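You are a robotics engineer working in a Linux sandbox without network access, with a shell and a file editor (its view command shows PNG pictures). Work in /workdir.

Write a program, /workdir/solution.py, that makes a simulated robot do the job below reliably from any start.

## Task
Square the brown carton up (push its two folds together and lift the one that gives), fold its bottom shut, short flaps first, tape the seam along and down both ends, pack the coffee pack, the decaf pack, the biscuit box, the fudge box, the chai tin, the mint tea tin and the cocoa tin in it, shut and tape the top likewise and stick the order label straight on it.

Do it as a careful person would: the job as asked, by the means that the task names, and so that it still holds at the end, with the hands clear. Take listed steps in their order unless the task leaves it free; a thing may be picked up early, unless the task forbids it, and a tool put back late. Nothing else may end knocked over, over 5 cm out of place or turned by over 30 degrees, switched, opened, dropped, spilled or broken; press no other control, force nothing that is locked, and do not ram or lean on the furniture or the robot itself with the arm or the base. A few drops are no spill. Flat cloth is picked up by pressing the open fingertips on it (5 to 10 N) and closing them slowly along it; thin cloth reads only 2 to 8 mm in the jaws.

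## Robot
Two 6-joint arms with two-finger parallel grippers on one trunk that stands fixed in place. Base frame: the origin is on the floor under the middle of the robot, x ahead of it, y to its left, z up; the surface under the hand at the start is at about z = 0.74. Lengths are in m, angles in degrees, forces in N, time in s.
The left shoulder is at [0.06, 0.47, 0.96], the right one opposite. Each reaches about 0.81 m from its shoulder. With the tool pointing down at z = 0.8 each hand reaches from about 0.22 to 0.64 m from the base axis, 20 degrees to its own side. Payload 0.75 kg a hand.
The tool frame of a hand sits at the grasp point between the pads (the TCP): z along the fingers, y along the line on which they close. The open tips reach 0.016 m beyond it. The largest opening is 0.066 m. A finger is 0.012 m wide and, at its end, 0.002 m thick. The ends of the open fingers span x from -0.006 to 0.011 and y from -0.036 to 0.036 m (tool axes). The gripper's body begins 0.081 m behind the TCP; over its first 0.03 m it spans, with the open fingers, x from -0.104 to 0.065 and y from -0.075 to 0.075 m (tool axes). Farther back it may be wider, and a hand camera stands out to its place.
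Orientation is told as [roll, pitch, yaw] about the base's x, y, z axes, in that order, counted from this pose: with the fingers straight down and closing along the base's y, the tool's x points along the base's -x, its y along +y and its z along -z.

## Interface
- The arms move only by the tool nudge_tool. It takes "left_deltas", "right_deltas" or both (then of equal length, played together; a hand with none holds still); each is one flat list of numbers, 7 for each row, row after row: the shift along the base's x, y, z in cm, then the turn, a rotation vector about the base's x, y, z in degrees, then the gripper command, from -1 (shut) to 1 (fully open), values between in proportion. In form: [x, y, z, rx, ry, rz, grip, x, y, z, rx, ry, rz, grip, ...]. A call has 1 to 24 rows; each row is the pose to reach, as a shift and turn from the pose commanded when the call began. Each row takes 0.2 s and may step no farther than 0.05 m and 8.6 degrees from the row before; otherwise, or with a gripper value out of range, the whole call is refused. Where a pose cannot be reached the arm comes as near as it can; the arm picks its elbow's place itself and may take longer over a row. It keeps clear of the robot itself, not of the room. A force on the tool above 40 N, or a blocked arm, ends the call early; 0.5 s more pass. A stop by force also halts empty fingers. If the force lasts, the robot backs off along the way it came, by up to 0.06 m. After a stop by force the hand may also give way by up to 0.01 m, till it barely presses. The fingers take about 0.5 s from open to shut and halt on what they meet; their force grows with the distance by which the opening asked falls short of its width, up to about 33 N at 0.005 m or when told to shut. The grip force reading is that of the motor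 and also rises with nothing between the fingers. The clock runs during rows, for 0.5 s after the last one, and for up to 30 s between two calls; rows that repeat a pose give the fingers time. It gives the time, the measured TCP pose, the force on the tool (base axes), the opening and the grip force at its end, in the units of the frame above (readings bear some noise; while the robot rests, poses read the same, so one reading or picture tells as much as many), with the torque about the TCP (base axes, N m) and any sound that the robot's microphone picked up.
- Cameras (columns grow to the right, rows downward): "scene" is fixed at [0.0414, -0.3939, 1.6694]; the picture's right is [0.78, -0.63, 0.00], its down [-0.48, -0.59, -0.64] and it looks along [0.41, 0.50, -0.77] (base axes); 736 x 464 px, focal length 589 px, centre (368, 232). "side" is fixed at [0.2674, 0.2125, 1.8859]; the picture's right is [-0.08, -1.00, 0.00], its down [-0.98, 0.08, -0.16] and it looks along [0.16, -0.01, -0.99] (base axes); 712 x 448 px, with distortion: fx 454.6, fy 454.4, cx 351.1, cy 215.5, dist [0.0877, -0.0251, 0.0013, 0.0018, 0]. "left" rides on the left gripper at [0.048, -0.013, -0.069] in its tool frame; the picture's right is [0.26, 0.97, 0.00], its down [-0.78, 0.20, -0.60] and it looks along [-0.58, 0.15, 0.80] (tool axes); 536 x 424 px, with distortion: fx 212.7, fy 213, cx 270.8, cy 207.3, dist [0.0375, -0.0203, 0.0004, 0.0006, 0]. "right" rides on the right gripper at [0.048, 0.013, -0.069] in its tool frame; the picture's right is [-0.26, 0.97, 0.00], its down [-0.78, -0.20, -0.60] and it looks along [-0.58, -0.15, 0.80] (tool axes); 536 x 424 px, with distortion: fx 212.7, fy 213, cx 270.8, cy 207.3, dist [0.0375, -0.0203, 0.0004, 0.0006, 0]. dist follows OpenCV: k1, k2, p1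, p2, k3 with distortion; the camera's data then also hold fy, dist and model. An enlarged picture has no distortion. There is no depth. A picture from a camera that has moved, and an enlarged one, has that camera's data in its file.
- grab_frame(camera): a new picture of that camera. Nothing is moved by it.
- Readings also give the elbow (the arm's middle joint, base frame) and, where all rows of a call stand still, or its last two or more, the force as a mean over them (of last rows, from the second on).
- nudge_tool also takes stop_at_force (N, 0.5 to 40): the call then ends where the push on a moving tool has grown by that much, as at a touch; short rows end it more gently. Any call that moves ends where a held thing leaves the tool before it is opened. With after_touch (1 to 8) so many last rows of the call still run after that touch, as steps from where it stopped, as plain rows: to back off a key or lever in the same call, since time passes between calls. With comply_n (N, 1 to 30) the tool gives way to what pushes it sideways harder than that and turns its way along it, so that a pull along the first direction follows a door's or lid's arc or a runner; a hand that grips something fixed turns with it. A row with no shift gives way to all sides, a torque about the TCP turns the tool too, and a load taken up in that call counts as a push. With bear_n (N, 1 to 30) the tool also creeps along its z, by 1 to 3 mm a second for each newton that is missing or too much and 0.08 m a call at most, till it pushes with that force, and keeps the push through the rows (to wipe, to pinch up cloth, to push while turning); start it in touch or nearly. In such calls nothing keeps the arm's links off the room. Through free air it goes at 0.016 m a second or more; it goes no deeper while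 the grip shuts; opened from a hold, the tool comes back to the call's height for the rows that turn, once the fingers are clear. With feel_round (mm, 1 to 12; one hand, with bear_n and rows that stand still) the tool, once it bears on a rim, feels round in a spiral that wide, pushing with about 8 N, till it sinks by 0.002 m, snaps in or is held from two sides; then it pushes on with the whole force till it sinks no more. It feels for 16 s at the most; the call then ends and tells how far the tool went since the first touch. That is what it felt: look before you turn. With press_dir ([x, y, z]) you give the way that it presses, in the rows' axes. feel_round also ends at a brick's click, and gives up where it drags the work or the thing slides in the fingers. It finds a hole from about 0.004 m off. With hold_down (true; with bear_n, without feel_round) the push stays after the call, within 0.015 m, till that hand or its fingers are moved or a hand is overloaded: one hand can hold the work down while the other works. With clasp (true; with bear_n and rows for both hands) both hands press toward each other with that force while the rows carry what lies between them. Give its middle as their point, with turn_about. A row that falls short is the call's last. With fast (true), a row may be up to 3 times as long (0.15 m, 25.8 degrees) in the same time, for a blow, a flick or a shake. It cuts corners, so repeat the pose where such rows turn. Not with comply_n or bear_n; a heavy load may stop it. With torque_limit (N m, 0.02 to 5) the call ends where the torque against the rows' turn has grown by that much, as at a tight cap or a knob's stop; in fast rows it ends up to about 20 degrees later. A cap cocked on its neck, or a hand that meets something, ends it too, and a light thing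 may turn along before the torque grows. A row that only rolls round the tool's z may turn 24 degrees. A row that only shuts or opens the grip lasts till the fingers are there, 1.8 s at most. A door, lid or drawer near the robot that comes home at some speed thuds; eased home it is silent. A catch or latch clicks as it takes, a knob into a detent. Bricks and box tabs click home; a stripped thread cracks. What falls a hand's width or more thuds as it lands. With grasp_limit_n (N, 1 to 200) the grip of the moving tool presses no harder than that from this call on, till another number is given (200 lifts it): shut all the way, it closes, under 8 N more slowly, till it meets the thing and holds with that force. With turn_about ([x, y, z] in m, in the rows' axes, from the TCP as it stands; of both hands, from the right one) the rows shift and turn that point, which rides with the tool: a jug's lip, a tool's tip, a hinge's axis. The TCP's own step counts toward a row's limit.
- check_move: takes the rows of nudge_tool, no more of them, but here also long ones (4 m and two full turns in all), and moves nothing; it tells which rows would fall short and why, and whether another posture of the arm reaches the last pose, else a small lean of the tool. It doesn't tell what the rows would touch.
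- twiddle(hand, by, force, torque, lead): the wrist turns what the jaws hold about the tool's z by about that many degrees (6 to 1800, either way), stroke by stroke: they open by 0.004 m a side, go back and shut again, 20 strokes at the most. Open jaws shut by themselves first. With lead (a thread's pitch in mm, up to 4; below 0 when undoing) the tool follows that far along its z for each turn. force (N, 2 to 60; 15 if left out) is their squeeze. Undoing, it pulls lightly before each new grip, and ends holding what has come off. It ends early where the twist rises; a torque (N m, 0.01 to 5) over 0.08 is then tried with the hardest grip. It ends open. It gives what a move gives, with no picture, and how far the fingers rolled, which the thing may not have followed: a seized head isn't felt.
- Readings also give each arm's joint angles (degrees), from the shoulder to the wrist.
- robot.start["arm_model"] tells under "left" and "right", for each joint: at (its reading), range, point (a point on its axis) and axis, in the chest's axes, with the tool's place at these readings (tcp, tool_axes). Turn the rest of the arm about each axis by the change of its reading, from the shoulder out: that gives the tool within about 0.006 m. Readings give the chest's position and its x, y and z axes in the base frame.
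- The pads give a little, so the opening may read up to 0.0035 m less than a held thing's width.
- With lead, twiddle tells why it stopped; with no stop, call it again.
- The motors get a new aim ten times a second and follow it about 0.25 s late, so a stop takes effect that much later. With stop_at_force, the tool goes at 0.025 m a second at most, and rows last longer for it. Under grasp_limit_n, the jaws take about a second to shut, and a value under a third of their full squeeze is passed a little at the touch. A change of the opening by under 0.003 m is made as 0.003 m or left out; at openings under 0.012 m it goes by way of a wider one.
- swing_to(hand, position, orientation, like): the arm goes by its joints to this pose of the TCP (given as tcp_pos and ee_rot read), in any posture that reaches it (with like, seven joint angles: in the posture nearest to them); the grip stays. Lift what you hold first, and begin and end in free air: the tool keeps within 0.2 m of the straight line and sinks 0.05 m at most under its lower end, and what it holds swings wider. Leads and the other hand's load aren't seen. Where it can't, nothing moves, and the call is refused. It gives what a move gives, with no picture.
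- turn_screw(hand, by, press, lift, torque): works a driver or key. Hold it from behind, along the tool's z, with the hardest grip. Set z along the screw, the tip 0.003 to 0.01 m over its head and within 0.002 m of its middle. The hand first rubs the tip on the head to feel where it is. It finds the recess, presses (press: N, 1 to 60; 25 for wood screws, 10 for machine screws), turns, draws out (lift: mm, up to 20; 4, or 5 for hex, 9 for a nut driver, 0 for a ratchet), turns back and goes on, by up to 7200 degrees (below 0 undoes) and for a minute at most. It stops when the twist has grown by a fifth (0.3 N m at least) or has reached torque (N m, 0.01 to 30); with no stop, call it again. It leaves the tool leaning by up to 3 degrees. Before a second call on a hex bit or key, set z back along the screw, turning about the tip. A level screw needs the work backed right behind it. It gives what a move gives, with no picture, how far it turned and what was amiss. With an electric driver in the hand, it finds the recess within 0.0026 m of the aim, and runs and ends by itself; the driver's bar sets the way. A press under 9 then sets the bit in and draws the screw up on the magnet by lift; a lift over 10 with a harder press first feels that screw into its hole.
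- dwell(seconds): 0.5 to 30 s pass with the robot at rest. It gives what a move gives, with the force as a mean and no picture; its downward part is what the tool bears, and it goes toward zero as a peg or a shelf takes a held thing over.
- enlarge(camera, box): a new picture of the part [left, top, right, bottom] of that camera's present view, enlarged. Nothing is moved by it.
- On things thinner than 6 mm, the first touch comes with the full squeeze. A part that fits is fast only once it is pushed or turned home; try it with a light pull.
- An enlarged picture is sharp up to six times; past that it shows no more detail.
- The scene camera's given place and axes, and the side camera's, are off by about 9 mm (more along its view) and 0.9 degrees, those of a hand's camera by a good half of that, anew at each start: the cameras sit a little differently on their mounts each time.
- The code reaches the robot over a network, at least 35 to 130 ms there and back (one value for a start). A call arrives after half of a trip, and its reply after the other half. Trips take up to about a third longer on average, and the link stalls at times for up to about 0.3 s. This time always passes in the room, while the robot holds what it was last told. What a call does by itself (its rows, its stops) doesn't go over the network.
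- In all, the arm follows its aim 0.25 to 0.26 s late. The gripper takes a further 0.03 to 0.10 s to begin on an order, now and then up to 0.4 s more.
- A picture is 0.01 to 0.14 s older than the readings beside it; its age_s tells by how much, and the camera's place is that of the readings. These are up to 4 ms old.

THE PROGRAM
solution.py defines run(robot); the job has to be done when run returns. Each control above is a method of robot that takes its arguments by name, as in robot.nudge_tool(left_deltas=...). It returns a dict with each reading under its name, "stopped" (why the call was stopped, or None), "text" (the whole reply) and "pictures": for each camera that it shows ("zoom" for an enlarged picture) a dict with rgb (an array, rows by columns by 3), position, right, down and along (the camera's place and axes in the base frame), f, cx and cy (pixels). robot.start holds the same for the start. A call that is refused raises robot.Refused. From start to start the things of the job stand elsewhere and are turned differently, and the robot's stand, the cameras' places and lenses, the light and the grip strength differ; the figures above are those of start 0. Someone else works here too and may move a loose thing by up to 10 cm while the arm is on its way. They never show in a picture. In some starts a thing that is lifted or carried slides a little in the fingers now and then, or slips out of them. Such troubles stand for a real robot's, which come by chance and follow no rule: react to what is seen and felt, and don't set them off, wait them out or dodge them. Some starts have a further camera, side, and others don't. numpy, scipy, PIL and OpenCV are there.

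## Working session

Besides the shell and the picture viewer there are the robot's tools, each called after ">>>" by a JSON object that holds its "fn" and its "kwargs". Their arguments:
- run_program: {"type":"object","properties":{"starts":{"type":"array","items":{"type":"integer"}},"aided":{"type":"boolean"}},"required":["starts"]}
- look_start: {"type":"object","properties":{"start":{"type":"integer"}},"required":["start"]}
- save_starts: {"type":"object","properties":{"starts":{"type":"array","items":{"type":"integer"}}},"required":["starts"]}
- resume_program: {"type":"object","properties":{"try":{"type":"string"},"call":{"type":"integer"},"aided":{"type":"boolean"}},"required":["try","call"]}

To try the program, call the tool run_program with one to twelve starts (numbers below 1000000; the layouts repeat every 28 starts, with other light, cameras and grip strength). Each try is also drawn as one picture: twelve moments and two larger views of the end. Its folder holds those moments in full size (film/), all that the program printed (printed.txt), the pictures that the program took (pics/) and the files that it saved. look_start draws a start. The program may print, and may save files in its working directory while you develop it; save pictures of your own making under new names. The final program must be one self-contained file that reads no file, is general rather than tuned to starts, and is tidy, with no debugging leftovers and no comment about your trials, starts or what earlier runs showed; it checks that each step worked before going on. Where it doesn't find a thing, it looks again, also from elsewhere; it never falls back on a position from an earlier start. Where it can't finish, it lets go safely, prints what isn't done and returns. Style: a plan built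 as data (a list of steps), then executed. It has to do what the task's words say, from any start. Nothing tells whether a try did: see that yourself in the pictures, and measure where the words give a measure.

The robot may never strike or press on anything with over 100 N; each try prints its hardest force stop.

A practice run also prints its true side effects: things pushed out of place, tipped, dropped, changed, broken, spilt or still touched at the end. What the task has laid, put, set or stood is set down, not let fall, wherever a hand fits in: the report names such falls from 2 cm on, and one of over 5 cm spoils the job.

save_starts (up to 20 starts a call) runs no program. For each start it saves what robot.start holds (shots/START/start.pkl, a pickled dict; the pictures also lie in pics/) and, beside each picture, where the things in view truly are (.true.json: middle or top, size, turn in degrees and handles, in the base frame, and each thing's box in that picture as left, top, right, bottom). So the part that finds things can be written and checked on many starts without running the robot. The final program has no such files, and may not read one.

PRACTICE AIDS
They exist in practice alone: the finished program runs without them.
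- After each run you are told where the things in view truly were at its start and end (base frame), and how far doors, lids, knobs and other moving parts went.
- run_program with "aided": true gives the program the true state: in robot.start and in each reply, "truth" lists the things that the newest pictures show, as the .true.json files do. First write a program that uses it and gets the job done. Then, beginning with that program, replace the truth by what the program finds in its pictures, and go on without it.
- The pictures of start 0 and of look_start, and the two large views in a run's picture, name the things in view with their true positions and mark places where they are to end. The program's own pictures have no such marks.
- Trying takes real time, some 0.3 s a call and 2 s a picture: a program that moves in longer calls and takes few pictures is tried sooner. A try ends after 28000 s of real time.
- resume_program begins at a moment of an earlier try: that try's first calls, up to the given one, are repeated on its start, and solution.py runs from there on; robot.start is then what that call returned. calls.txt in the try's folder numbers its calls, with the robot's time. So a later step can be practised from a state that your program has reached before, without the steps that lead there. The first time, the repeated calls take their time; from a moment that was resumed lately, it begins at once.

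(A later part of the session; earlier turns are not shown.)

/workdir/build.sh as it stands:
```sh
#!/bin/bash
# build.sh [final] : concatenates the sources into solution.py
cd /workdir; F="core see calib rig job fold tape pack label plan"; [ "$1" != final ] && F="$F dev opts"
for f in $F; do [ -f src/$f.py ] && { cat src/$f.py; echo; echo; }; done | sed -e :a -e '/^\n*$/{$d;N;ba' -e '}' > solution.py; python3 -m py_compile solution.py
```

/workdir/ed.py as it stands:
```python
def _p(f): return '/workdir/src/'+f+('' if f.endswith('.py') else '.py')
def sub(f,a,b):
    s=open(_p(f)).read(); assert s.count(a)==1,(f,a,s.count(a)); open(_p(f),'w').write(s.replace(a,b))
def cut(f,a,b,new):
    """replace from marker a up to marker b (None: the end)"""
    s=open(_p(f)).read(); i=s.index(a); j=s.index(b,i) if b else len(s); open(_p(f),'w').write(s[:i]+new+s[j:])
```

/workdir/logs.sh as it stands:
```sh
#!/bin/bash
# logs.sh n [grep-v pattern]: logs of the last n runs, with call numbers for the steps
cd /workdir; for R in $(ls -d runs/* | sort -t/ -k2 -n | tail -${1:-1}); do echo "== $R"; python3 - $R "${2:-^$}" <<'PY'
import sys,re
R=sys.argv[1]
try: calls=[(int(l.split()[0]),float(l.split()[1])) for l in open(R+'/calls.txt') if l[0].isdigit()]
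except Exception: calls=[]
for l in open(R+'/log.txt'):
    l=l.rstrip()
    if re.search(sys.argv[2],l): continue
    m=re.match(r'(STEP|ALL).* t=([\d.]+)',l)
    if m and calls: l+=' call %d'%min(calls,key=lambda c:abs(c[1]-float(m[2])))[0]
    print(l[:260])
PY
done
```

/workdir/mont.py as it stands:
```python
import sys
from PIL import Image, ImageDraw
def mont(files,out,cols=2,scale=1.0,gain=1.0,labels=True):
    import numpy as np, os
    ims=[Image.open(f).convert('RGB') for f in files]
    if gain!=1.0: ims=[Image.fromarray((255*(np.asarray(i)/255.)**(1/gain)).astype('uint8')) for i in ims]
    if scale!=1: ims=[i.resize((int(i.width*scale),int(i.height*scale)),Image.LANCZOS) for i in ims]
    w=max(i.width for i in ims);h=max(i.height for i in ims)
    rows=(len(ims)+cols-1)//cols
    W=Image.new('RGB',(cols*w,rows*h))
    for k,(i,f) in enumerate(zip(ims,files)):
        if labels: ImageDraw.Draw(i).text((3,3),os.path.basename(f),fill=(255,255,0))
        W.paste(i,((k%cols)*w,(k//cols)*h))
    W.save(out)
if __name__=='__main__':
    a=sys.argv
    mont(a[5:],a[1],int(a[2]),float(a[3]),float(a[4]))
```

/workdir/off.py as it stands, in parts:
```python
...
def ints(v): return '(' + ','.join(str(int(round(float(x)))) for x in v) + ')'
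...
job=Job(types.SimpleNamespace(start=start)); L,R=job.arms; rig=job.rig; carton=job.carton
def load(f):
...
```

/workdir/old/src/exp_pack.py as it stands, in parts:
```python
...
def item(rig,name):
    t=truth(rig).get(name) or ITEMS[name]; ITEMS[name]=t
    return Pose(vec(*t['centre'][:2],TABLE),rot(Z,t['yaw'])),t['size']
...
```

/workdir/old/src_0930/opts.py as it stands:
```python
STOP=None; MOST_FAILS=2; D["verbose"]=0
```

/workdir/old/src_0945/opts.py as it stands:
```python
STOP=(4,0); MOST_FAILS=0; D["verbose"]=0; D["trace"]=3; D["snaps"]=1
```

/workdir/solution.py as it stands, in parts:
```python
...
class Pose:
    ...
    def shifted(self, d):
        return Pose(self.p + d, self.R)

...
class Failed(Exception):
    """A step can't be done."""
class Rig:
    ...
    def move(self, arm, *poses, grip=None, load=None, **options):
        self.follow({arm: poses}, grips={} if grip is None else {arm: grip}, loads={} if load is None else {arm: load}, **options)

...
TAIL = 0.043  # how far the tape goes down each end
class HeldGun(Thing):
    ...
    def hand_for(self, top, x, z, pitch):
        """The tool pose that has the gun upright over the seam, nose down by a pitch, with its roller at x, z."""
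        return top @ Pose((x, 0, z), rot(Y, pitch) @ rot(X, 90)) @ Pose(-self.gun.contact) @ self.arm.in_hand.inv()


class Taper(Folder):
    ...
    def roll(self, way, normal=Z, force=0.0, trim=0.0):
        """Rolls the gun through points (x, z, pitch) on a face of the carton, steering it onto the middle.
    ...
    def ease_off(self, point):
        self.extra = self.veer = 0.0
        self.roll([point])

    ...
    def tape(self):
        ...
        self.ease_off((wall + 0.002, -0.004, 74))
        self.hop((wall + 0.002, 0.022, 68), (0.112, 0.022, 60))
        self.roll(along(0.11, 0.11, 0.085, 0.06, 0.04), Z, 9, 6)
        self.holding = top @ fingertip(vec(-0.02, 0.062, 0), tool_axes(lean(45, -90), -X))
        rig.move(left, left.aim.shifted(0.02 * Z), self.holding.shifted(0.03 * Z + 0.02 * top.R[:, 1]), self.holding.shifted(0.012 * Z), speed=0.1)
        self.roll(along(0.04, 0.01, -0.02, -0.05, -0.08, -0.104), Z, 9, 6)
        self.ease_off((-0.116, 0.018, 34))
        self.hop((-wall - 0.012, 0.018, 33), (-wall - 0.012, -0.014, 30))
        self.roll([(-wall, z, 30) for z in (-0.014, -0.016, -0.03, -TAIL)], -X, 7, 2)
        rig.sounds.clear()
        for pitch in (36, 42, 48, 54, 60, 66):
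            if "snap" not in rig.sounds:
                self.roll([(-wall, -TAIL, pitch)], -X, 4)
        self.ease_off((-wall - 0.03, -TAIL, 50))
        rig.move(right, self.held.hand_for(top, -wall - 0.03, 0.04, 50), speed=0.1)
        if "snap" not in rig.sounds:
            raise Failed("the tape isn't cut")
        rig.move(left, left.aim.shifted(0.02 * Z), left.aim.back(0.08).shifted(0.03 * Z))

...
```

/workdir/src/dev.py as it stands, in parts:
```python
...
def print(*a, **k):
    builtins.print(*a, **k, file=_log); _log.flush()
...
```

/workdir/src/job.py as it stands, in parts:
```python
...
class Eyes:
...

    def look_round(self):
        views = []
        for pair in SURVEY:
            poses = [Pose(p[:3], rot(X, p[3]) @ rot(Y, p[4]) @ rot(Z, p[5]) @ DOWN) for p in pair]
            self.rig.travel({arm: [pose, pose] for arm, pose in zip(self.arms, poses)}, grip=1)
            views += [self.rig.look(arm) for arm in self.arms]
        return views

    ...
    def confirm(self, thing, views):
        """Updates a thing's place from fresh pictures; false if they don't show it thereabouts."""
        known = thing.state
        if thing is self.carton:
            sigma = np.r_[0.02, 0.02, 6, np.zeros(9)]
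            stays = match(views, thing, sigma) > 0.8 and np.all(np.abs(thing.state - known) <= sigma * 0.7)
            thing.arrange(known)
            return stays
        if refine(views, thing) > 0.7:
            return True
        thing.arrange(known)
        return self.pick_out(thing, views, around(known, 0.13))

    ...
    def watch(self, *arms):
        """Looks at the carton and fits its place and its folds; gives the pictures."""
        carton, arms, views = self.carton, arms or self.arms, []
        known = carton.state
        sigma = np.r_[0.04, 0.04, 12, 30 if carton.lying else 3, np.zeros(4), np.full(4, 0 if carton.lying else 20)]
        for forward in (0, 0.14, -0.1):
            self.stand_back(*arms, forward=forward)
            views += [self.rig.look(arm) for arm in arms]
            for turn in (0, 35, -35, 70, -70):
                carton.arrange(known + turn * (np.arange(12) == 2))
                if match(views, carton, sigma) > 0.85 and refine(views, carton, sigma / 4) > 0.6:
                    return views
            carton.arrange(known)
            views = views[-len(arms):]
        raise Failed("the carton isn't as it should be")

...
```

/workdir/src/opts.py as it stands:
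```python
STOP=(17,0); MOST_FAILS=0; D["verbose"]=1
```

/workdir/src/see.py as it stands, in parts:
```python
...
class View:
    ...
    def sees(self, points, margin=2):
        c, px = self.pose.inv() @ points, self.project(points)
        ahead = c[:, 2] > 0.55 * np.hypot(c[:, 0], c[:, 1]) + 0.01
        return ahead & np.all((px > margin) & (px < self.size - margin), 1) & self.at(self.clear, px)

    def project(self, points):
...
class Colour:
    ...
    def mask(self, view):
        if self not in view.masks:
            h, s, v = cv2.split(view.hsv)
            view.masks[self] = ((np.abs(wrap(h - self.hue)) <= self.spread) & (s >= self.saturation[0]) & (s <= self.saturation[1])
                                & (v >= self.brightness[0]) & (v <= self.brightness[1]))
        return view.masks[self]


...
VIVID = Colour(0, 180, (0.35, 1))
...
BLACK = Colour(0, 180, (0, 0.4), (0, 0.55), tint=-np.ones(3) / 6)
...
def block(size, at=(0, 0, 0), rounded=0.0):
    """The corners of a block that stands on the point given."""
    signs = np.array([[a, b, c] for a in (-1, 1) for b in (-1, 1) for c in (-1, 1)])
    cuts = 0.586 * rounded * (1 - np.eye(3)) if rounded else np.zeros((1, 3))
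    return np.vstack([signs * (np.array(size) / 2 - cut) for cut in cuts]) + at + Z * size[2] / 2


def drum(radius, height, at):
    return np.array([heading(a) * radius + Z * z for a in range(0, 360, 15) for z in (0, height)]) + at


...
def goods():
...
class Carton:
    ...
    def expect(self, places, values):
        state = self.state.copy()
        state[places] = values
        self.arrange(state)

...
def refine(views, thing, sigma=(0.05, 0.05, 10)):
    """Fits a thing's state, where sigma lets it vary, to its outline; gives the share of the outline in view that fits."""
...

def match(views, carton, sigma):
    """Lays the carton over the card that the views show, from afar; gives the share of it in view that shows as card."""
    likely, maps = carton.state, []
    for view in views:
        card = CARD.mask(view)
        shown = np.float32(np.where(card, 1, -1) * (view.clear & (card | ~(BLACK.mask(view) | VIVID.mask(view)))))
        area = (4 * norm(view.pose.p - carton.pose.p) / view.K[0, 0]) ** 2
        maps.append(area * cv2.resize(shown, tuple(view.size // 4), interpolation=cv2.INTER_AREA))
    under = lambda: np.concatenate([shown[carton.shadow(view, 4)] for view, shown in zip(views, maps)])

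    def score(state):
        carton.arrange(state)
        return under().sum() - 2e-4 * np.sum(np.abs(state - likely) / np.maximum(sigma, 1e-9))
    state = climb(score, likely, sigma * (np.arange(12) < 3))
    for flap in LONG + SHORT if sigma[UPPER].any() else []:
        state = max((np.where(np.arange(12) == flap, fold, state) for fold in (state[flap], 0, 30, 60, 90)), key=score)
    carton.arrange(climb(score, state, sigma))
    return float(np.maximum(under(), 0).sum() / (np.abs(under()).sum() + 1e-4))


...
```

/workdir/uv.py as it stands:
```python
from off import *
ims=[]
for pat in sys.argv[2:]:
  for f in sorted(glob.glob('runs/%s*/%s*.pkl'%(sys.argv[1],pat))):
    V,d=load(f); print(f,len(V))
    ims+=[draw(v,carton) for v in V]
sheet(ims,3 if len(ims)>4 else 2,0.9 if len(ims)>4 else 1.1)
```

>>> {"fn": "resume_program", "kwargs": {"try": "131_start1", "call": 495, "aided": true}}

```text
start 1: the program ran to its end; ended at 823 s after 57 calls; force stops 0; side effects: none; picture: runs/136_start1/film.png
truly, at the start (base frame, m): brown carton middle [0.408, 0.033, 0.742], turned -78.0 degrees; coffee pack middle [0.328, 0.335, 0.757], turned 0.0 degrees; brown carton inside top [0.365, 0.023, 0.828], turned -78.0 degrees; decaf pack middle [0.347, 0.465, 0.757], turned 122.0 degrees; biscuit box middle [0.499, 0.283, 0.755], turned 96.0 degrees; fudge box middle [0.666, 0.375, 0.754], turned 103.0 degrees; chai tin middle [0.64, 0.279, 0.758], turned -71.0 degrees; mint tea tin middle [0.449, 0.468, 0.758], turned 162.0 degrees; cocoa tin middle [0.361, 0.208, 0.758], turned -166.0 degrees; order label middle [0.73, -0.256, 0.815], turned -62.0 degrees; brown carton front bottom flap middle [0.316, 0.013, 0.742], turned to 0.0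 degrees (shut 90.0, open 0.0); brown carton back bottom flap middle [0.352, -0.153, 0.752], turned to 0.0 degrees (shut 90.0, open 0.0); brown carton left bottom flap middle [0.313, 0.048, 0.749], turned to 0.0 degrees (shut 90.0, open 0.0); brown carton back wall middle [0.443, -0.133, 0.752], turned to 178.0 degrees (shut 90.0, open 0.0); brown carton left wall middle [0.401, 0.067, 0.749], turned to 2.0 degrees (shut 90.0, open 0.0); brown carton front top flap middle [0.5, 0.052, 0.742], turned to 0.0 degrees (shut 90.0, open 0.0)
truly, at the end (base frame, m): brown carton middle [0.418, 0.025, 0.792], turned -20.0 degrees; order label middle [0.73, -0.256, 0.815], turned -62.0 degrees; brown carton left wall middle [0.277, -0.015, 0.792], turned to 87.8 degrees (shut 90.0, open 0.0); brown carton left top flap middle [0.318, -0.029, 0.839], turned to 90.0 degrees (shut 90.0, open 0.0); brown carton front top flap middle [0.403, -0.015, 0.843], turned to 90.3 degrees (shut 90.0, open 0.0); brown carton back top flap middle [0.379, -0.099, 0.843], turned to 90.2 degrees (shut 90.0, open 0.0); brown carton back wall middle [0.364, -0.14, 0.792], turned to 92.2 degrees (shut 90.0, open 0.0); brown carton right top flap middle [0.464, -0.086, 0.839], turned to 90.0 degrees (shut 90.0, open 0.0); brown carton right wall middle [0.505, -0.1, 0.792], turned to 87.8 degrees (shut 90.0, open 0.0)
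truly, parts that move: brown carton front bottom flap turns from 90 (shut) to 0 (open) degrees: 0 at the start, 0 to 0 on the way, 0 at the end; brown carton back bottom flap turns from 90 (shut) to 0 (open) degrees: 0 at the start, 0 to 90 on the way, 90 at the end; brown carton left bottom flap turns from 90 (shut) to 0 (open) degrees: 0 at the start, 0 to 0 on the way, 0 at the end; brown carton back wall turns from 90 (shut) to 0 (open) degrees: 178 at the start, 92.2 to 178 on the way, 92.2 at the end; brown carton left wall turns from 90 (shut) to 0 (open) degrees: 2 at the start, 2 to 87.8 on the way, 87.8 at the end; brown carton front top flap turns from 90 (shut) to 0 (open) degrees: 0 at the start, 0 to 90.3 on the way, 90.3 at the end; brown carton left top flap turns from 90 (shut) to 0 (open) degrees: 90 at the start, 90 to 90 on the way, 90 at the end; brown carton back top flap turns from 90 (shut) to 0 (open) degrees: 90.3 at the start, 90.2 to 90.3 on the way, 90.2 at the end
```

```bash
cd /workdir; ./logs.sh 1 | cut -c1-120; ./py uv.py 136 'v*tape' 
```

```text
== runs/136_start1
resume (np.float64(0.0), (16, 3))
STEP 16.3 tape  t=747.0 call 495
     t=750.5 roller (400,-318,31) tilt 42.2 skew -7.7 pitch 13 F(-3,-2,3) load 0.0 o21.8 left (1,5,1)
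     t=753.6 roller (167,6,-6) tilt -1.0 skew 1.0 pitch 72 F(-2,-2,-1) load 0.0 o21.8 left (1,5,1)
     t=754.8 roller (157,1,-39) tilt -0.5 skew 0.2 pitch 78 F(-2,-2,-3) load 0.0 o21.8 left (1,5,1)
   check t=755 q0.81 gun (0,-1,3) [-0.4  1.3  0.4] err (0,0,-1) yaw -0.0 tilt -0.1
     t=755.8 roller (154,-1,-40) tilt 0.3 skew 0.2 pitch 78 F(-3,-2,-5) load 0.0 o21.8 left (1,5,1)
     t=757.1 roller (125,6,-45) tilt 0.5 skew 2.5 pitch 78 F(8,4,2) load 9.0 o22.1 left (1,5,1) rip
     t=757.9 roller (123,3,-44) tilt 0.7 skew 3.0 pitch 78 F(9,6,2) load 9.0 o22.1 left (1,5,1)
     t=758.9 roller (120,1,-33) tilt 0.9 skew 3.8 pitch 78 F(4,-1,0) load 9.0 o22.4 left (1,5,1) rip
     t=759.8 roller (120,0,-17) tilt 0.9 skew 3.0 pitch 76 F(5,-1,2) load 9.0 o22.4 left (1,5,1) rip
     t=761.0 roller (137,2,-9) tilt 0.3 skew 0.1 pitch 74 F(0,0,4) load 0.0 o21.8 left (1,5,1)
     t=762.8 roller (112,3,19) tilt 0.5 skew -0.1 pitch 60 F(1,5,2) load 0.0 o21.8 left (1,5,1)
   check t=763 q0.72 gun (1,-1,4) [0.6 4.8 1.7] err (1,-1,-2) yaw 0.1 tilt 0.0
     t=763.8 roller (113,-1,22) tilt -0.1 skew 0.0 pitch 60 F(-3,-5,3) load 0.0 o21.8 left (1,5,1)
     t=765.0 roller (107,-3,12) tilt 0.1 skew 0.0 pitch 60 F(3,5,2) load 9.0 o21.8 left (1,5,1) rip
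     t=765.9 roller (108,-2,12) tilt 0.5 skew 0.4 pitch 59 F(-1,-2,10) load 12.3 o21.8 left (1,5,1)
     t=767.1 roller (89,-3,12) tilt 1.2 skew 0.7 pitch 56 F(0,2,10) load 11.8 o21.8 left (1,5,1) rip
     t=768.3 roller (64,-2,13) tilt 1.1 skew 0.5 pitch 53 F(0,3,9) load 11.4 o21.8 left (1,5,1) rip
     t=769.5 roller (44,-2,13) tilt 1.3 skew 0.5 pitch 51 F(0,0,9) load 11.2 o21.8 left (1,5,1) rip
     t=772.6 roller (43,-2,13) tilt 1.4 skew 0.6 pitch 51 F(1,1,9) load 11.2 o21.8 left (-1,3,-2)
     t=774.4 roller (43,-1,13) tilt 1.5 skew 0.4 pitch 51 F(0,-3,9) load 11.2 o21.8 left (0,1,4)
     t=775.8 roller (15,0,12) tilt 1.7 skew 0.6 pitch 48 F(0,0,10) load 11.0 o21.8 left (0,1,4) rip
     t=777.2 roller (-15,0,13) tilt 1.8 skew 0.7 pitch 44 F(1,-3,7) load 10.5 o21.8 left (0,1,4) rip
     t=778.5 roller (-44,-1,13) tilt 2.5 skew 0.8 pitch 41 F(2,-3,8) load 11.4 o21.8 left (0,1,4) rip
     t=779.9 roller (-74,-1,12) tilt 2.7 skew 0.7 pitch 37 F(2,-3,7) load 12.0 o21.8 left (0,0,4) rip
     t=781.1 roller (-98,-2,11) tilt 3.0 skew 0.7 pitch 35 F(2,-3,8) load 12.9 o21.8 left (0,0,4) rip
     t=782.7 roller (-112,1,25) tilt -0.3 skew 0.1 pitch 33 F(2,-2,1) load 0.0 o21.8 left (0,0,4)
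     t=784.5 roller (-144,0,-6) tilt -0.5 skew -0.0 pitch 29 F(-1,1,3) load 0.0 o21.8 left (0,0,4)
   check t=784 q0.66 gun (1,-2,4) [0.5 4.3 1.5] err (0,2,0) yaw 0.1 tilt 0.1
     t=785.5 roller (-147,-1,-13) tilt -0.1 skew -0.2 pitch 30 F(0,1,0) load 0.0 o21.8 left (0,0,4)
     t=786.7 roller (-133,-2,-15) tilt 0.0 skew -0.4 pitch 30 F(-10,4,2) load 7.0 o21.8 left (-3,-3,4) rip
     t=787.4 roller (-132,0,-15) tilt -0.3 skew -0.4 pitch 30 F(-6,0,3) load 6.2 o21.8 left (-3,-3,4)
     t=788.4 roller (-132,1,-27) tilt -0.6 skew -0.3 pitch 30 F(-7,1,3) load 6.8 o21.8 left (-3,-4,4)
     t=789.4 roller (-131,1,-40) tilt -0.8 skew -0.7 pitch 30 F(-7,2,4) load 6.7 o21.8 left (-3,-4,4) rip
  >> t=790.4 heard: snap, rip
     t=790.4 roller (-130,-2,-48) tilt -0.3 skew -1.1 pitch 36 F(-5,3,1) load 3.7 o21.8 left (-3,-4,4) rip
     t=791.5 roller (-165,0,-47) tilt 0.2 skew 0.1 pitch 50 F(-2,3,2) load 0.0 o21.8 left (-1,-2,4)
     t=793.1 roller (-162,-1,35) tilt 0.6 skew -0.2 pitch 49 F(0,-1,0) load 0.0 o21.8 left (-1,-2,4)
     t=795.5 roller (-163,0,36) tilt 0.4 skew -0.3 pitch 50 F(1,-1,0) load 0.0 o21.8 left (3,0,-5)
STEP 16.4 put_gun  t=795.5 call 532
  >> t=799.3 heard: snap
   check t=803 q0.75 gun (1,1,3) [-0.6  7.1  0.4] err (0,2,3) yaw 0.7 tilt 0.3
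   set down t=808.2 | r p(411,-398,768) e(-4,2,-3) r0.9 F(-1,-2,4) o51.8
   confirm True q0.92 tape(2,4,0)
   watch t=816 m0.97 q0.93 n2 est (391,-56,793) y-21 sh87 U(88,88,88,90) | err(0,2,1) -1.1 up(0,0,10) phi88 bB=90 bT=90 
   taped share 1.00
   taped share 1.00
   taped share 1.00
STEP 17.0 stop t=822.6 call 549
runs/136_start1/v0816_tape.pkl 2
runs/136_start1/v0818_tape.pkl 1
runs/136_start1/v0822_tape.pkl 1
```

```bash
cd /workdir; cat > /tmp/e.py <<'E'
from ed import *
cut('tape','        self.roll([(-wall, z, 30) for z','        rig.move(left, left.aim.shifted(0.02 * Z), left.aim.back','''        self.roll([(-wall, z, 30) for z in (-0.014, -0.016, -0.028, 0.003 - TAIL)], -X, 7, 2)
        is_cut = lambda: rig.sounds[-1] == "snap"
        for pitch in (36, 42, 48, 54, 60, 66):
            if not is_cut():
                self.roll([(-wall, 0.007 - TAIL, pitch)], -X, 4)
        self.ease_off((-wall - 0.03, -TAIL, 50))
        rig.move(right, self.held.hand_for(top, -wall - 0.03, 0.04, 50), speed=0.1)
        if not is_cut():
            raise Failed("the tape isn't cut")
''')
E
./py /tmp/e.py; echo 'STOP=(16,4); MOST_FAILS=0; D["verbose"]=1' > src/opts.py; ./build.sh; grep -c is_cut solution.py
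```

```text
3
```

>>> {"fn": "resume_program", "kwargs": {"try": "131_start1", "call": 495, "aided": true}}

```text
start 1: the program ran to its end; ended at 798 s after 41 calls; force stops 0; side effects: tp gun is still touched; picture: runs/137_start1/film.png
truly, at the start (base frame, m): brown carton middle [0.408, 0.033, 0.742], turned -78.0 degrees; coffee pack middle [0.328, 0.335, 0.757], turned 0.0 degrees; brown carton inside top [0.365, 0.023, 0.828], turned -78.0 degrees; decaf pack middle [0.347, 0.465, 0.757], turned 122.0 degrees; biscuit box middle [0.499, 0.283, 0.755], turned 96.0 degrees; fudge box middle [0.666, 0.375, 0.754], turned 103.0 degrees; chai tin middle [0.64, 0.279, 0.758], turned -71.0 degrees; mint tea tin middle [0.449, 0.468, 0.758], turned 162.0 degrees; cocoa tin middle [0.361, 0.208, 0.758], turned -166.0 degrees; order label middle [0.73, -0.256, 0.815], turned -62.0 degrees; brown carton front bottom flap middle [0.316, 0.013, 0.742], turned to 0.0 degrees (shut 90.0, open 0.0); brown carton back bottom flap middle [0.352, -0.153, 0.752], turned to 0.0 degrees (shut 90.0, open 0.0); brown carton left bottom flap middle [0.313, 0.048, 0.749], turned to 0.0 degrees (shut 90.0, open 0.0); brown carton back wall middle [0.443, -0.133, 0.752], turned to 178.0 degrees (shut 90.0, open 0.0); brown carton left wall middle [0.401, 0.067, 0.749], turned to 2.0 degrees (shut 90.0, open 0.0); brown carton front top flap middle [0.5, 0.052, 0.742], turned to 0.0 degrees (shut 90.0, open 0.0)
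truly, at the end (base frame, m): brown carton middle [0.418, 0.025, 0.792], turned -20.0 degrees; order label middle [0.73, -0.256, 0.815], turned -62.0 degrees; red tape gun middle [0.184, 0.024, 1.019], turned -21.0 degrees; brown carton front top flap middle [0.403, -0.016, 0.843], turned to 90.3 degrees (shut 90.0, open 0.0); brown carton left top flap middle [0.318, -0.029, 0.839], turned to 90.0 degrees (shut 90.0, open 0.0); brown carton right top flap middle [0.464, -0.086, 0.839], turned to 90.0 degrees (shut 90.0, open 0.0); brown carton back top flap middle [0.379, -0.1, 0.843], turned to 90.2 degrees (shut 90.0, open 0.0); brown carton left wall middle [0.277, -0.016, 0.792], turned to 87.8 degrees (shut 90.0, open 0.0); brown carton right wall middle [0.505, -0.1, 0.792], turned to 87.8 degrees (shut 90.0, open 0.0); brown carton back wall middle [0.364, -0.14, 0.792], turned to 92.2 degrees (shut 90.0, open 0.0); carton leaflet middle [0.831, 0.133, 0.873], turned -96.0 degrees
truly, parts that move: brown carton front bottom flap turns from 90 (shut) to 0 (open) degrees: 0 at the start, 0 to 0 on the way, 0 at the end; brown carton back bottom flap turns from 90 (shut) to 0 (open) degrees: 0 at the start, 0 to 90 on the way, 90 at the end; brown carton left bottom flap turns from 90 (shut) to 0 (open) degrees: 0 at the start, 0 to 0 on the way, 0 at the end; brown carton back wall turns from 90 (shut) to 0 (open) degrees: 178 at the start, 92.2 to 178 on the way, 92.2 at the end; brown carton left wall turns from 90 (shut) to 0 (open) degrees: 2 at the start, 2 to 87.8 on the way, 87.8 at the end; brown carton front top flap turns from 90 (shut) to 0 (open) degrees: 0 at the start, 0 to 90.3 on the way, 90.3 at the end; brown carton left top flap turns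 from 90 (shut) to 0 (open) degrees: 90 at the start, 90 to 90 on the way, 90 at the end; brown carton back top flap turns from 90 (shut) to 0 (open) degrees: 90.3 at the start, 90.2 to 90.3 on the way, 90.2 at the end
```

```bash
cd /workdir; ./logs.sh 1 | cut -c1-120 | tail -18
```

```text
     t=779.7 roller (-75,-2,11) tilt 2.9 skew 0.6 pitch 37 F(4,-2,6) load 12.0 o21.8 left (1,3,4) rip
     t=780.9 roller (-98,-2,10) tilt 3.1 skew 0.6 pitch 35 F(3,-2,8) load 13.4 o21.8 left (1,3,4) rip
     t=782.4 roller (-114,0,24) tilt -0.2 skew 0.1 pitch 33 F(2,-3,0) load 0.0 o21.8 left (0,3,4)
     t=784.2 roller (-144,0,-5) tilt -0.3 skew 0.1 pitch 29 F(-1,1,3) load 0.0 o21.8 left (0,3,4)
   check t=784 q0.66 gun (4,-2,3) [0.5 4.8 1.6] err (1,2,1) yaw 0.5 tilt 0.1
     t=785.3 roller (-145,-2,-13) tilt 0.1 skew -0.3 pitch 29 F(0,0,0) load 0.0 o21.8 left (0,3,4)
     t=786.5 roller (-132,-1,-15) tilt -0.1 skew -0.6 pitch 30 F(-9,3,2) load 7.0 o21.8 left (1,3,4) rip
     t=787.2 roller (-132,0,-16) tilt -0.4 skew -0.7 pitch 30 F(-5,1,3) load 6.2 o21.8 left (1,3,4)
     t=788.3 roller (-132,1,-26) tilt -0.6 skew -0.8 pitch 30 F(-6,1,4) load 7.0 o21.8 left (1,3,4)
     t=789.2 roller (-131,0,-38) tilt -0.9 skew -1.0 pitch 30 F(-7,2,3) load 7.3 o21.8 left (1,3,4) rip
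     t=790.4 roller (-130,-1,-42) tilt -0.4 skew -1.6 pitch 37 F(-6,3,1) load 4.4 o21.8 left (1,3,4)
     t=791.4 roller (-128,-1,-41) tilt -0.0 skew -1.4 pitch 42 F(-5,3,1) load 4.0 o21.8 left (1,3,4)
  >> t=792.4 heard: snap
     t=792.4 roller (-129,1,-40) tilt -0.2 skew -1.2 pitch 48 F(-4,3,1) load 4.0 o21.8 left (1,3,4)
     t=793.5 roller (-168,0,-44) tilt 0.1 skew 0.3 pitch 50 F(2,-4,-1) load 0.0 o21.8 left (1,3,4)
     t=795.1 roller (-168,2,34) tilt 0.0 skew 0.2 pitch 50 F(0,-1,1) load 0.0 o21.8 left (1,3,4)
     t=797.5 roller (-168,1,37) tilt 0.2 skew 0.2 pitch 50 F(0,-1,0) load 0.0 o21.8 left (3,0,-4)
STEP 16.4 stop t=797.5 call 534
```

```bash
cd /workdir; R=runs/131_start0; grep -n "" $R/log.txt | sed -n '/STEP 14.0/,$p' | cut -c1-200; ls $R/*.pkl | tail -14 | xargs -n1 basename | tr '\n' ' '; ls $R/*.png
```

```text
121:STEP 14.0 watch  t=622.6
122:   watch t=625 m0.98 q0.83 n2 est (389,-52,793) y-55 sh87 U(2,3,-2,1) | err(-6,0,1) -0.3 up(0,0,10) phi88 
123:STEP 14.1 shift -68 t=625.3
124:   watch t=639 m0.98 q0.80 n2 est (384,-44,793) y-65 sh87 U(1,3,2,1) | err(-6,1,1) -0.2 up(0,0,10) phi88 
125:STEP 14.2 fold_short 122 t=639.4
126:   watch t=667 m0.94 q0.78 n2 est (385,-46,793) y-65 sh87 U(35,1,75,-1) | err(-6,-1,1) 0.1 up(0,0,10) phi88 lT=83 rT=78
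127:STEP 14.3 check false t=666.7
128:   FAILED t=666.7 | l p(386,210,1090) e(0,2,6) r1.5 F(6,-4,1) o65.9 | r p(381,-282,1099) e(-3,3,6) r1.0 F(7,2,2) o65.9
129:    est (385,-46,793) y-65 sh87 U(35,1,75,-1) | err(-6,-1,1) 0.1 up(0,0,10) phi88 lT=83 rT=78
130:fold the top's short flaps: it didn't work
131:   watch t=675 m0.94 q0.78 n2 est (385,-46,793) y-65 sh87 U(35,1,75,-1) | err(-6,-1,1) 0.1 up(0,0,10) phi88 lT=83 rT=78
132:   recovered t=675
133:STEP 14.3 check false t=674.7
134:STEP 14.0 watch  t=674.7
135:   watch t=676 m0.94 q0.76 n2 est (385,-46,793) y-65 sh87 U(30,1,76,-1) | err(-6,-1,1) -0.1 up(0,0,10) phi88 lT=83 rT=78
136:STEP 14.1 shift -68 t=676.3
137:STEP 14.2 fold_short 122 t=676.3
138:   watch t=701 m0.94 q0.80 n2 est (385,-45,793) y-65 sh87 U(32,2,75,-1) | err(-6,0,1) -0.1 up(0,0,10) phi88 lT=83 rT=78
139:STEP 14.3 check false t=701.3
140:   FAILED t=701.3 | l p(390,209,1088) e(3,2,4) r1.4 F(7,-2,1) o65.9 | r p(385,-286,1101) e(1,1,8) r0.9 F(7,1,1) o65.5
141:    est (385,-45,793) y-65 sh87 U(32,2,75,-1) | err(-6,0,1) -0.1 up(0,0,10) phi88 lT=83 rT=78
142:fold the top's short flaps: it didn't work
143:   watch t=709 m0.94 q0.77 n2 est (384,-45,793) y-65 sh87 U(32,2,75,-1) | err(-6,0,1) 0.2 up(0,0,10) phi88 lT=83 rT=78
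144:   recovered t=709
145:STEP 14.3 check false t=709.2
146:STEP 14.0 watch  t=709.2
147:   watch t=711 m0.94 q0.77 n2 est (385,-46,793) y-65 sh86 U(30,1,75,-1) | err(-6,-1,1) -0.1 up(0,0,10) phi88 lT=83 rT=78
148:STEP 14.1 shift -68 t=710.7
149:STEP 14.2 fold_short 122 t=710.7
150:   watch t=736 m0.94 q0.80 n2 est (385,-45,793) y-65 sh87 U(74,2,75,-1) | err(-6,0,1) 0.2 up(0,0,10) phi88 lT=79 rT=78
151:STEP 15.0 trap_short  t=736.5
152:   watch t=767 m0.94 q0.77 n2 est (383,-44,793) y-66 sh88 U(77,38,82,0) | err(-7,1,1) -0.2 up(0,0,10) phi88 fT=38 lT=89 rT=84
153:STEP 16.0 shift -18 t=767.2
154:   watch t=784 m0.98 q0.91 n2 est (393,-53,793) y-21 sh87 U(77,39,82,1) | err(-7,0,1) -0.3 up(0,0,10) phi88 fT=38 lT=89 rT=84
155:STEP 16.1 fold_long  t=784.2
156:  >> t=795.2 stopped in row 12 (left hand): the force on the tool passed its limit at 40 N (the readings are from after the stop); the commanded pose is now the measured one
157:   FAILED t=795.2 | l p(360,6,899) e(0,0,0) r0.0 F(1,-2,2) o65.9 | r p(316,-135,929) e(0,0,0) r0.0 F(-2,-2,0) o0.0
158:    est (393,-53,793) y-21 sh87 U(77,39,82,1) | err(-20,8,1) -2.3 up(0,0,10) phi88 bT=3 fT=51 lB=90 lT=89 rT=86
159:quit: stopped in row 12 (left hand): the force on the tool passed its limit at 40 N (the readings are from after the stop); the commanded pose is now the measured one
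v0676_watch.pkl v0680_confirm.pkl v0701_fail.pkl v0701_watch.pkl v0709_watch.pkl v0710_watch.pkl v0715_confirm.pkl v0736_watch.pkl v0743_confirm.pkl v0767_watch.pkl v0772_confirm.pkl v0784_watch.pkl v0789_confirm.pkl v0795_fail.pkl runs/131_start0/film.png
runs/131_start0/s0666.png
runs/131_start0/s0701.png
runs/131_start0/s0795.png
```

```bash
cd /workdir; ./py uv.py 131_start0 v0666_watch v0784_watch; python3 mont.py v/b.png 2 1.0 1.4 runs/131_start0/s0666.png runs/131_start0/s0795.png
```

```text
runs/131_start0/v0666_watch.pkl 2
runs/131_start0/v0784_watch.pkl 2
```

View /workdir/v/a.png

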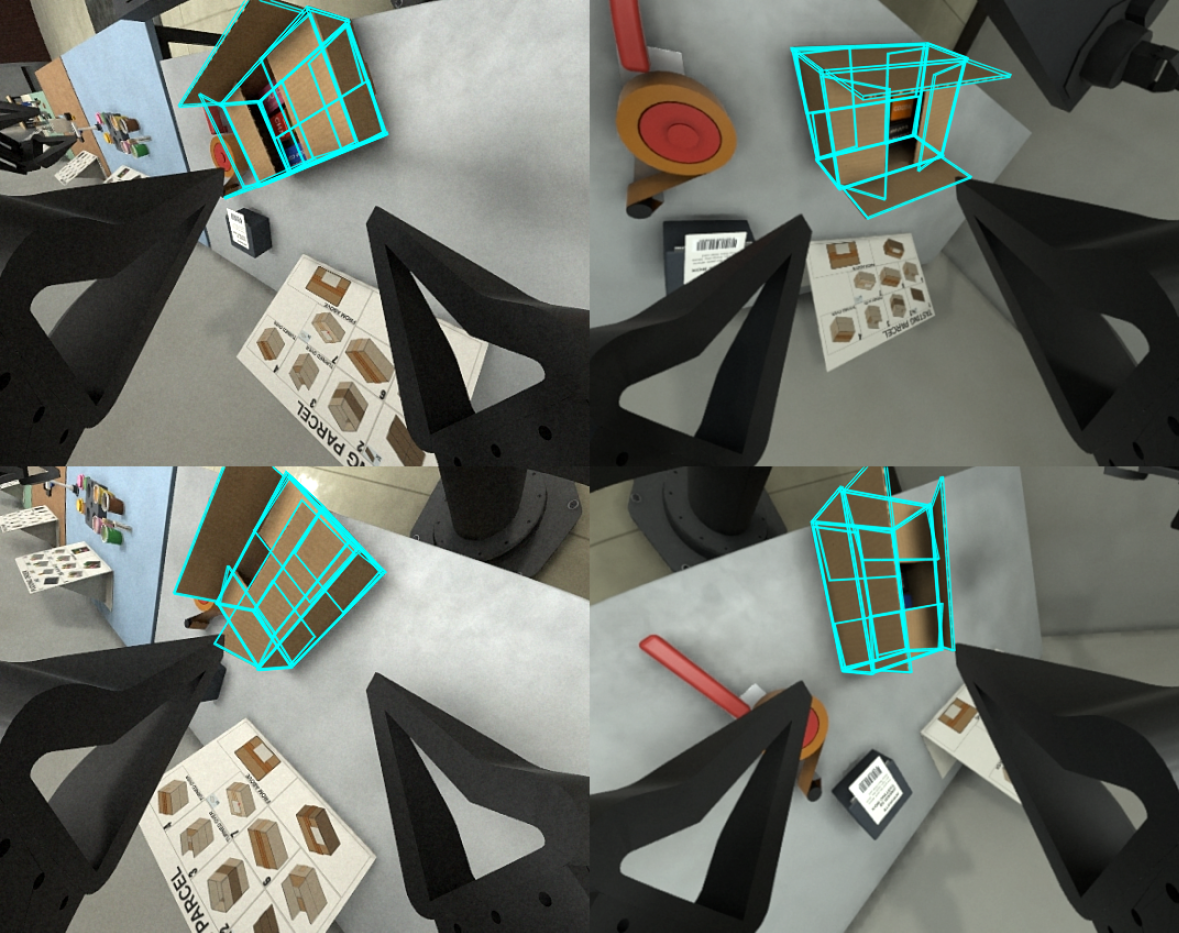

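View /workdir/v/b.png

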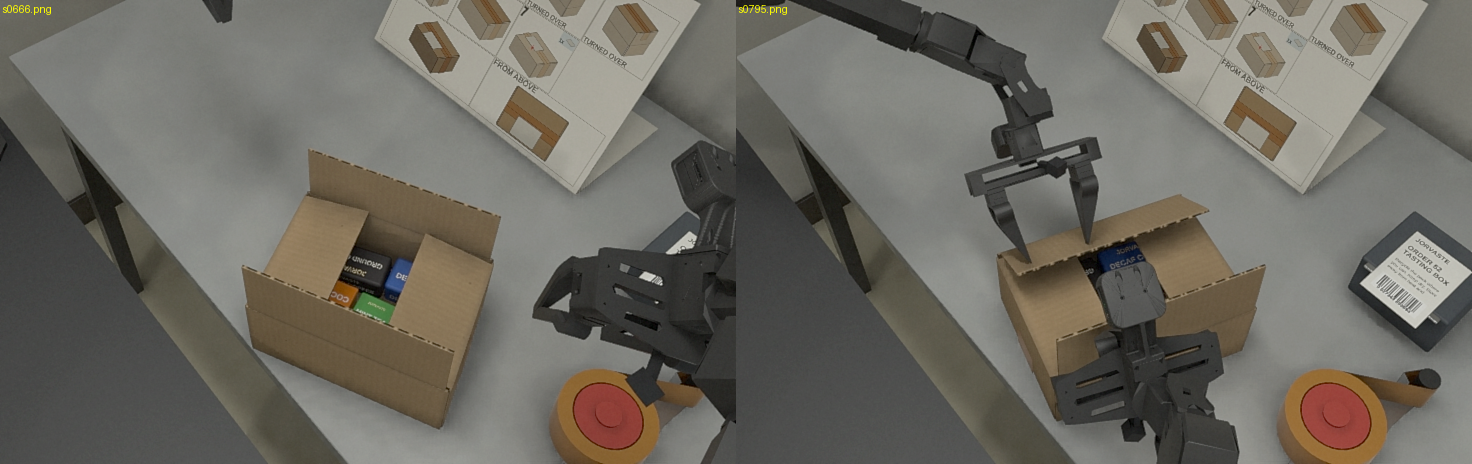

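```bash
cd /workdir; cat > /tmp/e.py <<'E'
from ed import *
sub('see','''        shown = np.float32(np.where(card, 1, -1) * (view.clear & (card | ~(BLACK.mask(view) | VIVID.mask(view)))))
''','''        shown = np.float32(np.where(card, 1, -1) * (view.clear & (card | ~(BLACK.mask(view) | VIVID.mask(view)))))
        for points in lookalikes:
            if view.sees(points).any():
                cv2.fillConvexPoly(shown, cv2.convexHull(np.int32(np.clip(view.project(points), -1500, 1500))), 0)
''')
sub('see','''def match(views, carton, sigma):
    """Lays the carton over the card that the views show, from afar; gives the share of it in view that shows as card."""''','''def match(views, carton, sigma, lookalikes):
    """Lays the carton over the card that the views show, from afar; gives the share of it in view that shows as card.

    What lies within the points of a lookalike doesn't count.
    """''')
sub('job','match(views, thing, sigma) > 0.8','match(views, thing, sigma, self.lookalikes()) > 0.8')
sub('job','match(views, carton, sigma) > 0.85','match(views, carton, sigma, self.lookalikes()) > 0.85')
sub('job','''    def look_round(self):''','''    def lookalikes(self):
        """The outlines of the things on the table that may show in the colour of card."""
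        return [thing.pose @ outline for thing, outline in
                [(self.gun, drum(0.062, 0.055, (0.036, 0.0085, 0))), (self.gun, block((0.09, 0.08, 0.055), (0.115, -0.025, 0)))]
                + [(item, block(item.size + 0.008)) for item in self.goods.values()] if thing.pose and thing.on_table]

    def look_round(self):''')
E
./py /tmp/e.py; cat > /tmp/g.py <<'E'
from off import *
for f in ['runs/131_start0/v0666_watch.pkl','runs/131_start0/v0701_watch.pkl','runs/131_start0/v0767_watch.pkl','runs/131_start0/v0784_watch.pkl']+sorted(glob.glob('runs/131_start[123]/v0[67]*watch.pkl')):
    V,d=load(f); s0=carton.state
    if s0[8]<20: continue
    for it in job.goods.values(): it.on_table=False
    carton.expect([8,10],74); sigma=np.r_[0.04,0.04,12,3,np.zeros(4),np.full(4,20)]
    m=match(V,carton,sigma,job.lookalikes()); q=refine(V,carton,sigma/4)
    print(f[5:],ints(s0[8:]),'->',ints(carton.state[8:]),'%.2f %.2f'%(m,q),[round(t['now']) for k,t in d['truth'].items() if 'top flap' in k and ('left' in k or 'right' in k)])
E
./py /tmp/g.py;  echo 'STOP=(16,2); MOST_FAILS=0; D["verbose"]=1; D["trace"]=2' > src/opts.py; ./build.sh
```

```text
131_start0/v0666_watch.pkl (35,1,75,-1) -> (74,1,74,-1) 0.95 0.79 [83, 78]
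131_start0/v0701_watch.pkl (32,2,75,-1) -> (74,0,74,-1) 0.94 0.82 [83, 78]
131_start0/v0767_watch.pkl (77,38,82,0) -> (77,95,83,0) 0.94 0.79 [89, 84]
131_start0/v0784_watch.pkl (77,39,82,1) -> (74,39,74,0) 0.98 0.93 [89, 84]
131_start1/v0672_watch.pkl (75,1,75,-2) -> (74,1,74,-2) 0.94 0.89 [78, 78]
131_start1/v0699_watch.pkl (79,39,82,-1) -> (75,38,84,-1) 0.95 0.86 [89, 84]
131_start1/v0715_watch.pkl (79,39,82,1) -> (74,39,74,1) 0.98 0.94 [89, 84]
131_start1/v0736_watch.pkl (90,92,88,92) -> (82,93,86,91) 0.98 0.95 [90, 84]
131_start2/v0644_watch.pkl (75,2,75,0) -> (74,2,74,0) 0.93 0.92 [78, 78]
131_start2/v0673_watch.pkl (76,38,83,0) -> (75,38,83,0) 0.93 0.90 [88, 84]
131_start2/v0690_watch.pkl (76,39,83,0) -> (74,39,74,-1) 0.98 0.92 [88, 84]
131_start2/v0712_watch.pkl (90,90,87,85) -> (82,90,81,83) 0.97 0.94 [90, 84]
131_start3/v0668_watch.pkl (75,1,75,-1) -> (74,1,74,-1) 0.93 0.93 [78, 78]
131_start3/v0697_watch.pkl (74,38,86,0) -> (78,38,86,0) 0.94 0.90 [89, 84]
131_start3/v0713_watch.pkl (74,38,86,0) -> (74,38,74,0) 0.97 0.96 [89, 84]
131_start3/v0736_watch.pkl (90,93,89,88) -> (81,94,82,86) 0.97 0.93 [90, 84]
```

>>> {"fn": "resume_program", "kwargs": {"try": "131_start0", "call": 501, "aided": true}}

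```text
start 0: the program ran to its end; ended at 821 s after 54 calls; force stops 0; side effects: tp carton back top is still touched; tp carton front top is still touched; picture: runs/138_start0/film.png
truly, at the start (base frame, m): brown carton middle [0.45, 0.115, 0.742], turned -90.0 degrees; coffee pack middle [0.34, 0.4, 0.757], turned 113.0 degrees; brown carton inside top [0.405, 0.115, 0.828], turned -90.0 degrees; decaf pack middle [0.501, 0.296, 0.757], turned -92.0 degrees; biscuit box middle [0.618, 0.315, 0.755], turned -50.0 degrees; fudge box middle [0.638, 0.139, 0.754], turned 56.0 degrees; chai tin middle [0.518, 0.513, 0.758], turned -165.0 degrees; mint tea tin middle [0.341, 0.506, 0.758], turned -32.0 degrees; cocoa tin middle [0.457, 0.405, 0.758], turned -176.0 degrees; order label middle [0.695, -0.27, 0.815], turned -90.0 degrees; brown carton back bottom flap middle [0.356, -0.055, 0.752], turned to 0.0 degrees (shut 90.0, open 0.0); brown carton front bottom flap middle [0.356, 0.115, 0.742], turned to 0.0 degrees (shut 90.0, open 0.0); brown carton left bottom flap middle [0.36, 0.15, 0.749], turned to 0.0 degrees (shut 90.0, open 0.0); brown carton back wall middle [0.45, -0.055, 0.752], turned to 178.0 degrees (shut 90.0, open 0.0); brown carton left wall middle [0.45, 0.15, 0.749], turned to 2.0 degrees (shut 90.0, open 0.0); brown carton right wall middle [0.45, -0.09, 0.745], turned to 2.0 degrees (shut 90.0, open 0.0)
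truly, at the end (base frame, m): brown carton middle [0.427, 0.03, 0.792], turned -21.0 degrees; coffee pack middle [0.374, 0.016, 0.764], turned 164.0 degrees; decaf pack middle [0.468, -0.015, 0.764], turned -21.0 degrees; biscuit box middle [0.332, -0.091, 0.762], turned -20.0 degrees; fudge box middle [0.431, -0.131, 0.761], turned -21.0 degrees; chai tin middle [0.45, -0.075, 0.765], turned 67.0 degrees; mint tea tin middle [0.403, -0.059, 0.761], turned -23.0 degrees; order label middle [0.695, -0.27, 0.815], turned -90.0 degrees; brown carton left top flap middle [0.327, -0.024, 0.839], turned to 90.0 degrees (shut 90.0, open 0.0); brown carton front top flap middle [0.412, -0.011, 0.843], turned to 90.2 degrees (shut 90.0, open 0.0); brown carton left wall middle [0.286, -0.01, 0.792], turned to 87.7 degrees (shut 90.0, open 0.0); brown carton back top flap middle [0.388, -0.095, 0.843], turned to 90.3 degrees (shut 90.0, open 0.0); brown carton left bottom flap middle [0.327, -0.024, 0.745], turned to 89.7 degrees (shut 90.0, open 0.0); brown carton front bottom flap middle [0.412, -0.011, 0.742], turned to 90.0 degrees (shut 90.0, open 0.0); brown carton back wall middle [0.373, -0.135, 0.792], turned to 92.3 degrees (shut 90.0, open 0.0); brown carton right top flap middle [0.473, -0.082, 0.839], turned to 90.0 degrees (shut 90.0, open 0.0)
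truly, parts that move: brown carton back bottom flap turns from 90 (shut) to 0 (open) degrees: 0 at the start, -0.9 to 90.3 on the way, 90 at the end; brown carton front bottom flap turns from 90 (shut) to 0 (open) degrees: 0 at the start, -0.8 to 90.4 on the way, 90 at the end; brown carton left bottom flap turns from 90 (shut) to 0 (open) degrees: 0 at the start, 0 to 154.5 on the way, 89.7 at the end; brown carton back wall turns from 90 (shut) to 0 (open) degrees: 178 at the start, 45 to 178 on the way, 92.3 at the end; brown carton left wall turns from 90 (shut) to 0 (open) degrees: 2 at the start, 2 to 135 on the way, 87.7 at the end; brown carton right wall turns from 90 (shut) to 0 (open) degrees: 2 at the start, 2 to 135 on the way, 87.7 at the end; brown carton back top flap turns from 90 (shut) to 0 (open) degrees: 0 at the start, -1.4 to 90.3 on the way, 90.3 at the end; brown carton front top flap turns from 90 (shut) to 0 (open) degrees: 0 at the start, 0 to 90.3 on the way, 90.2 at the end
```

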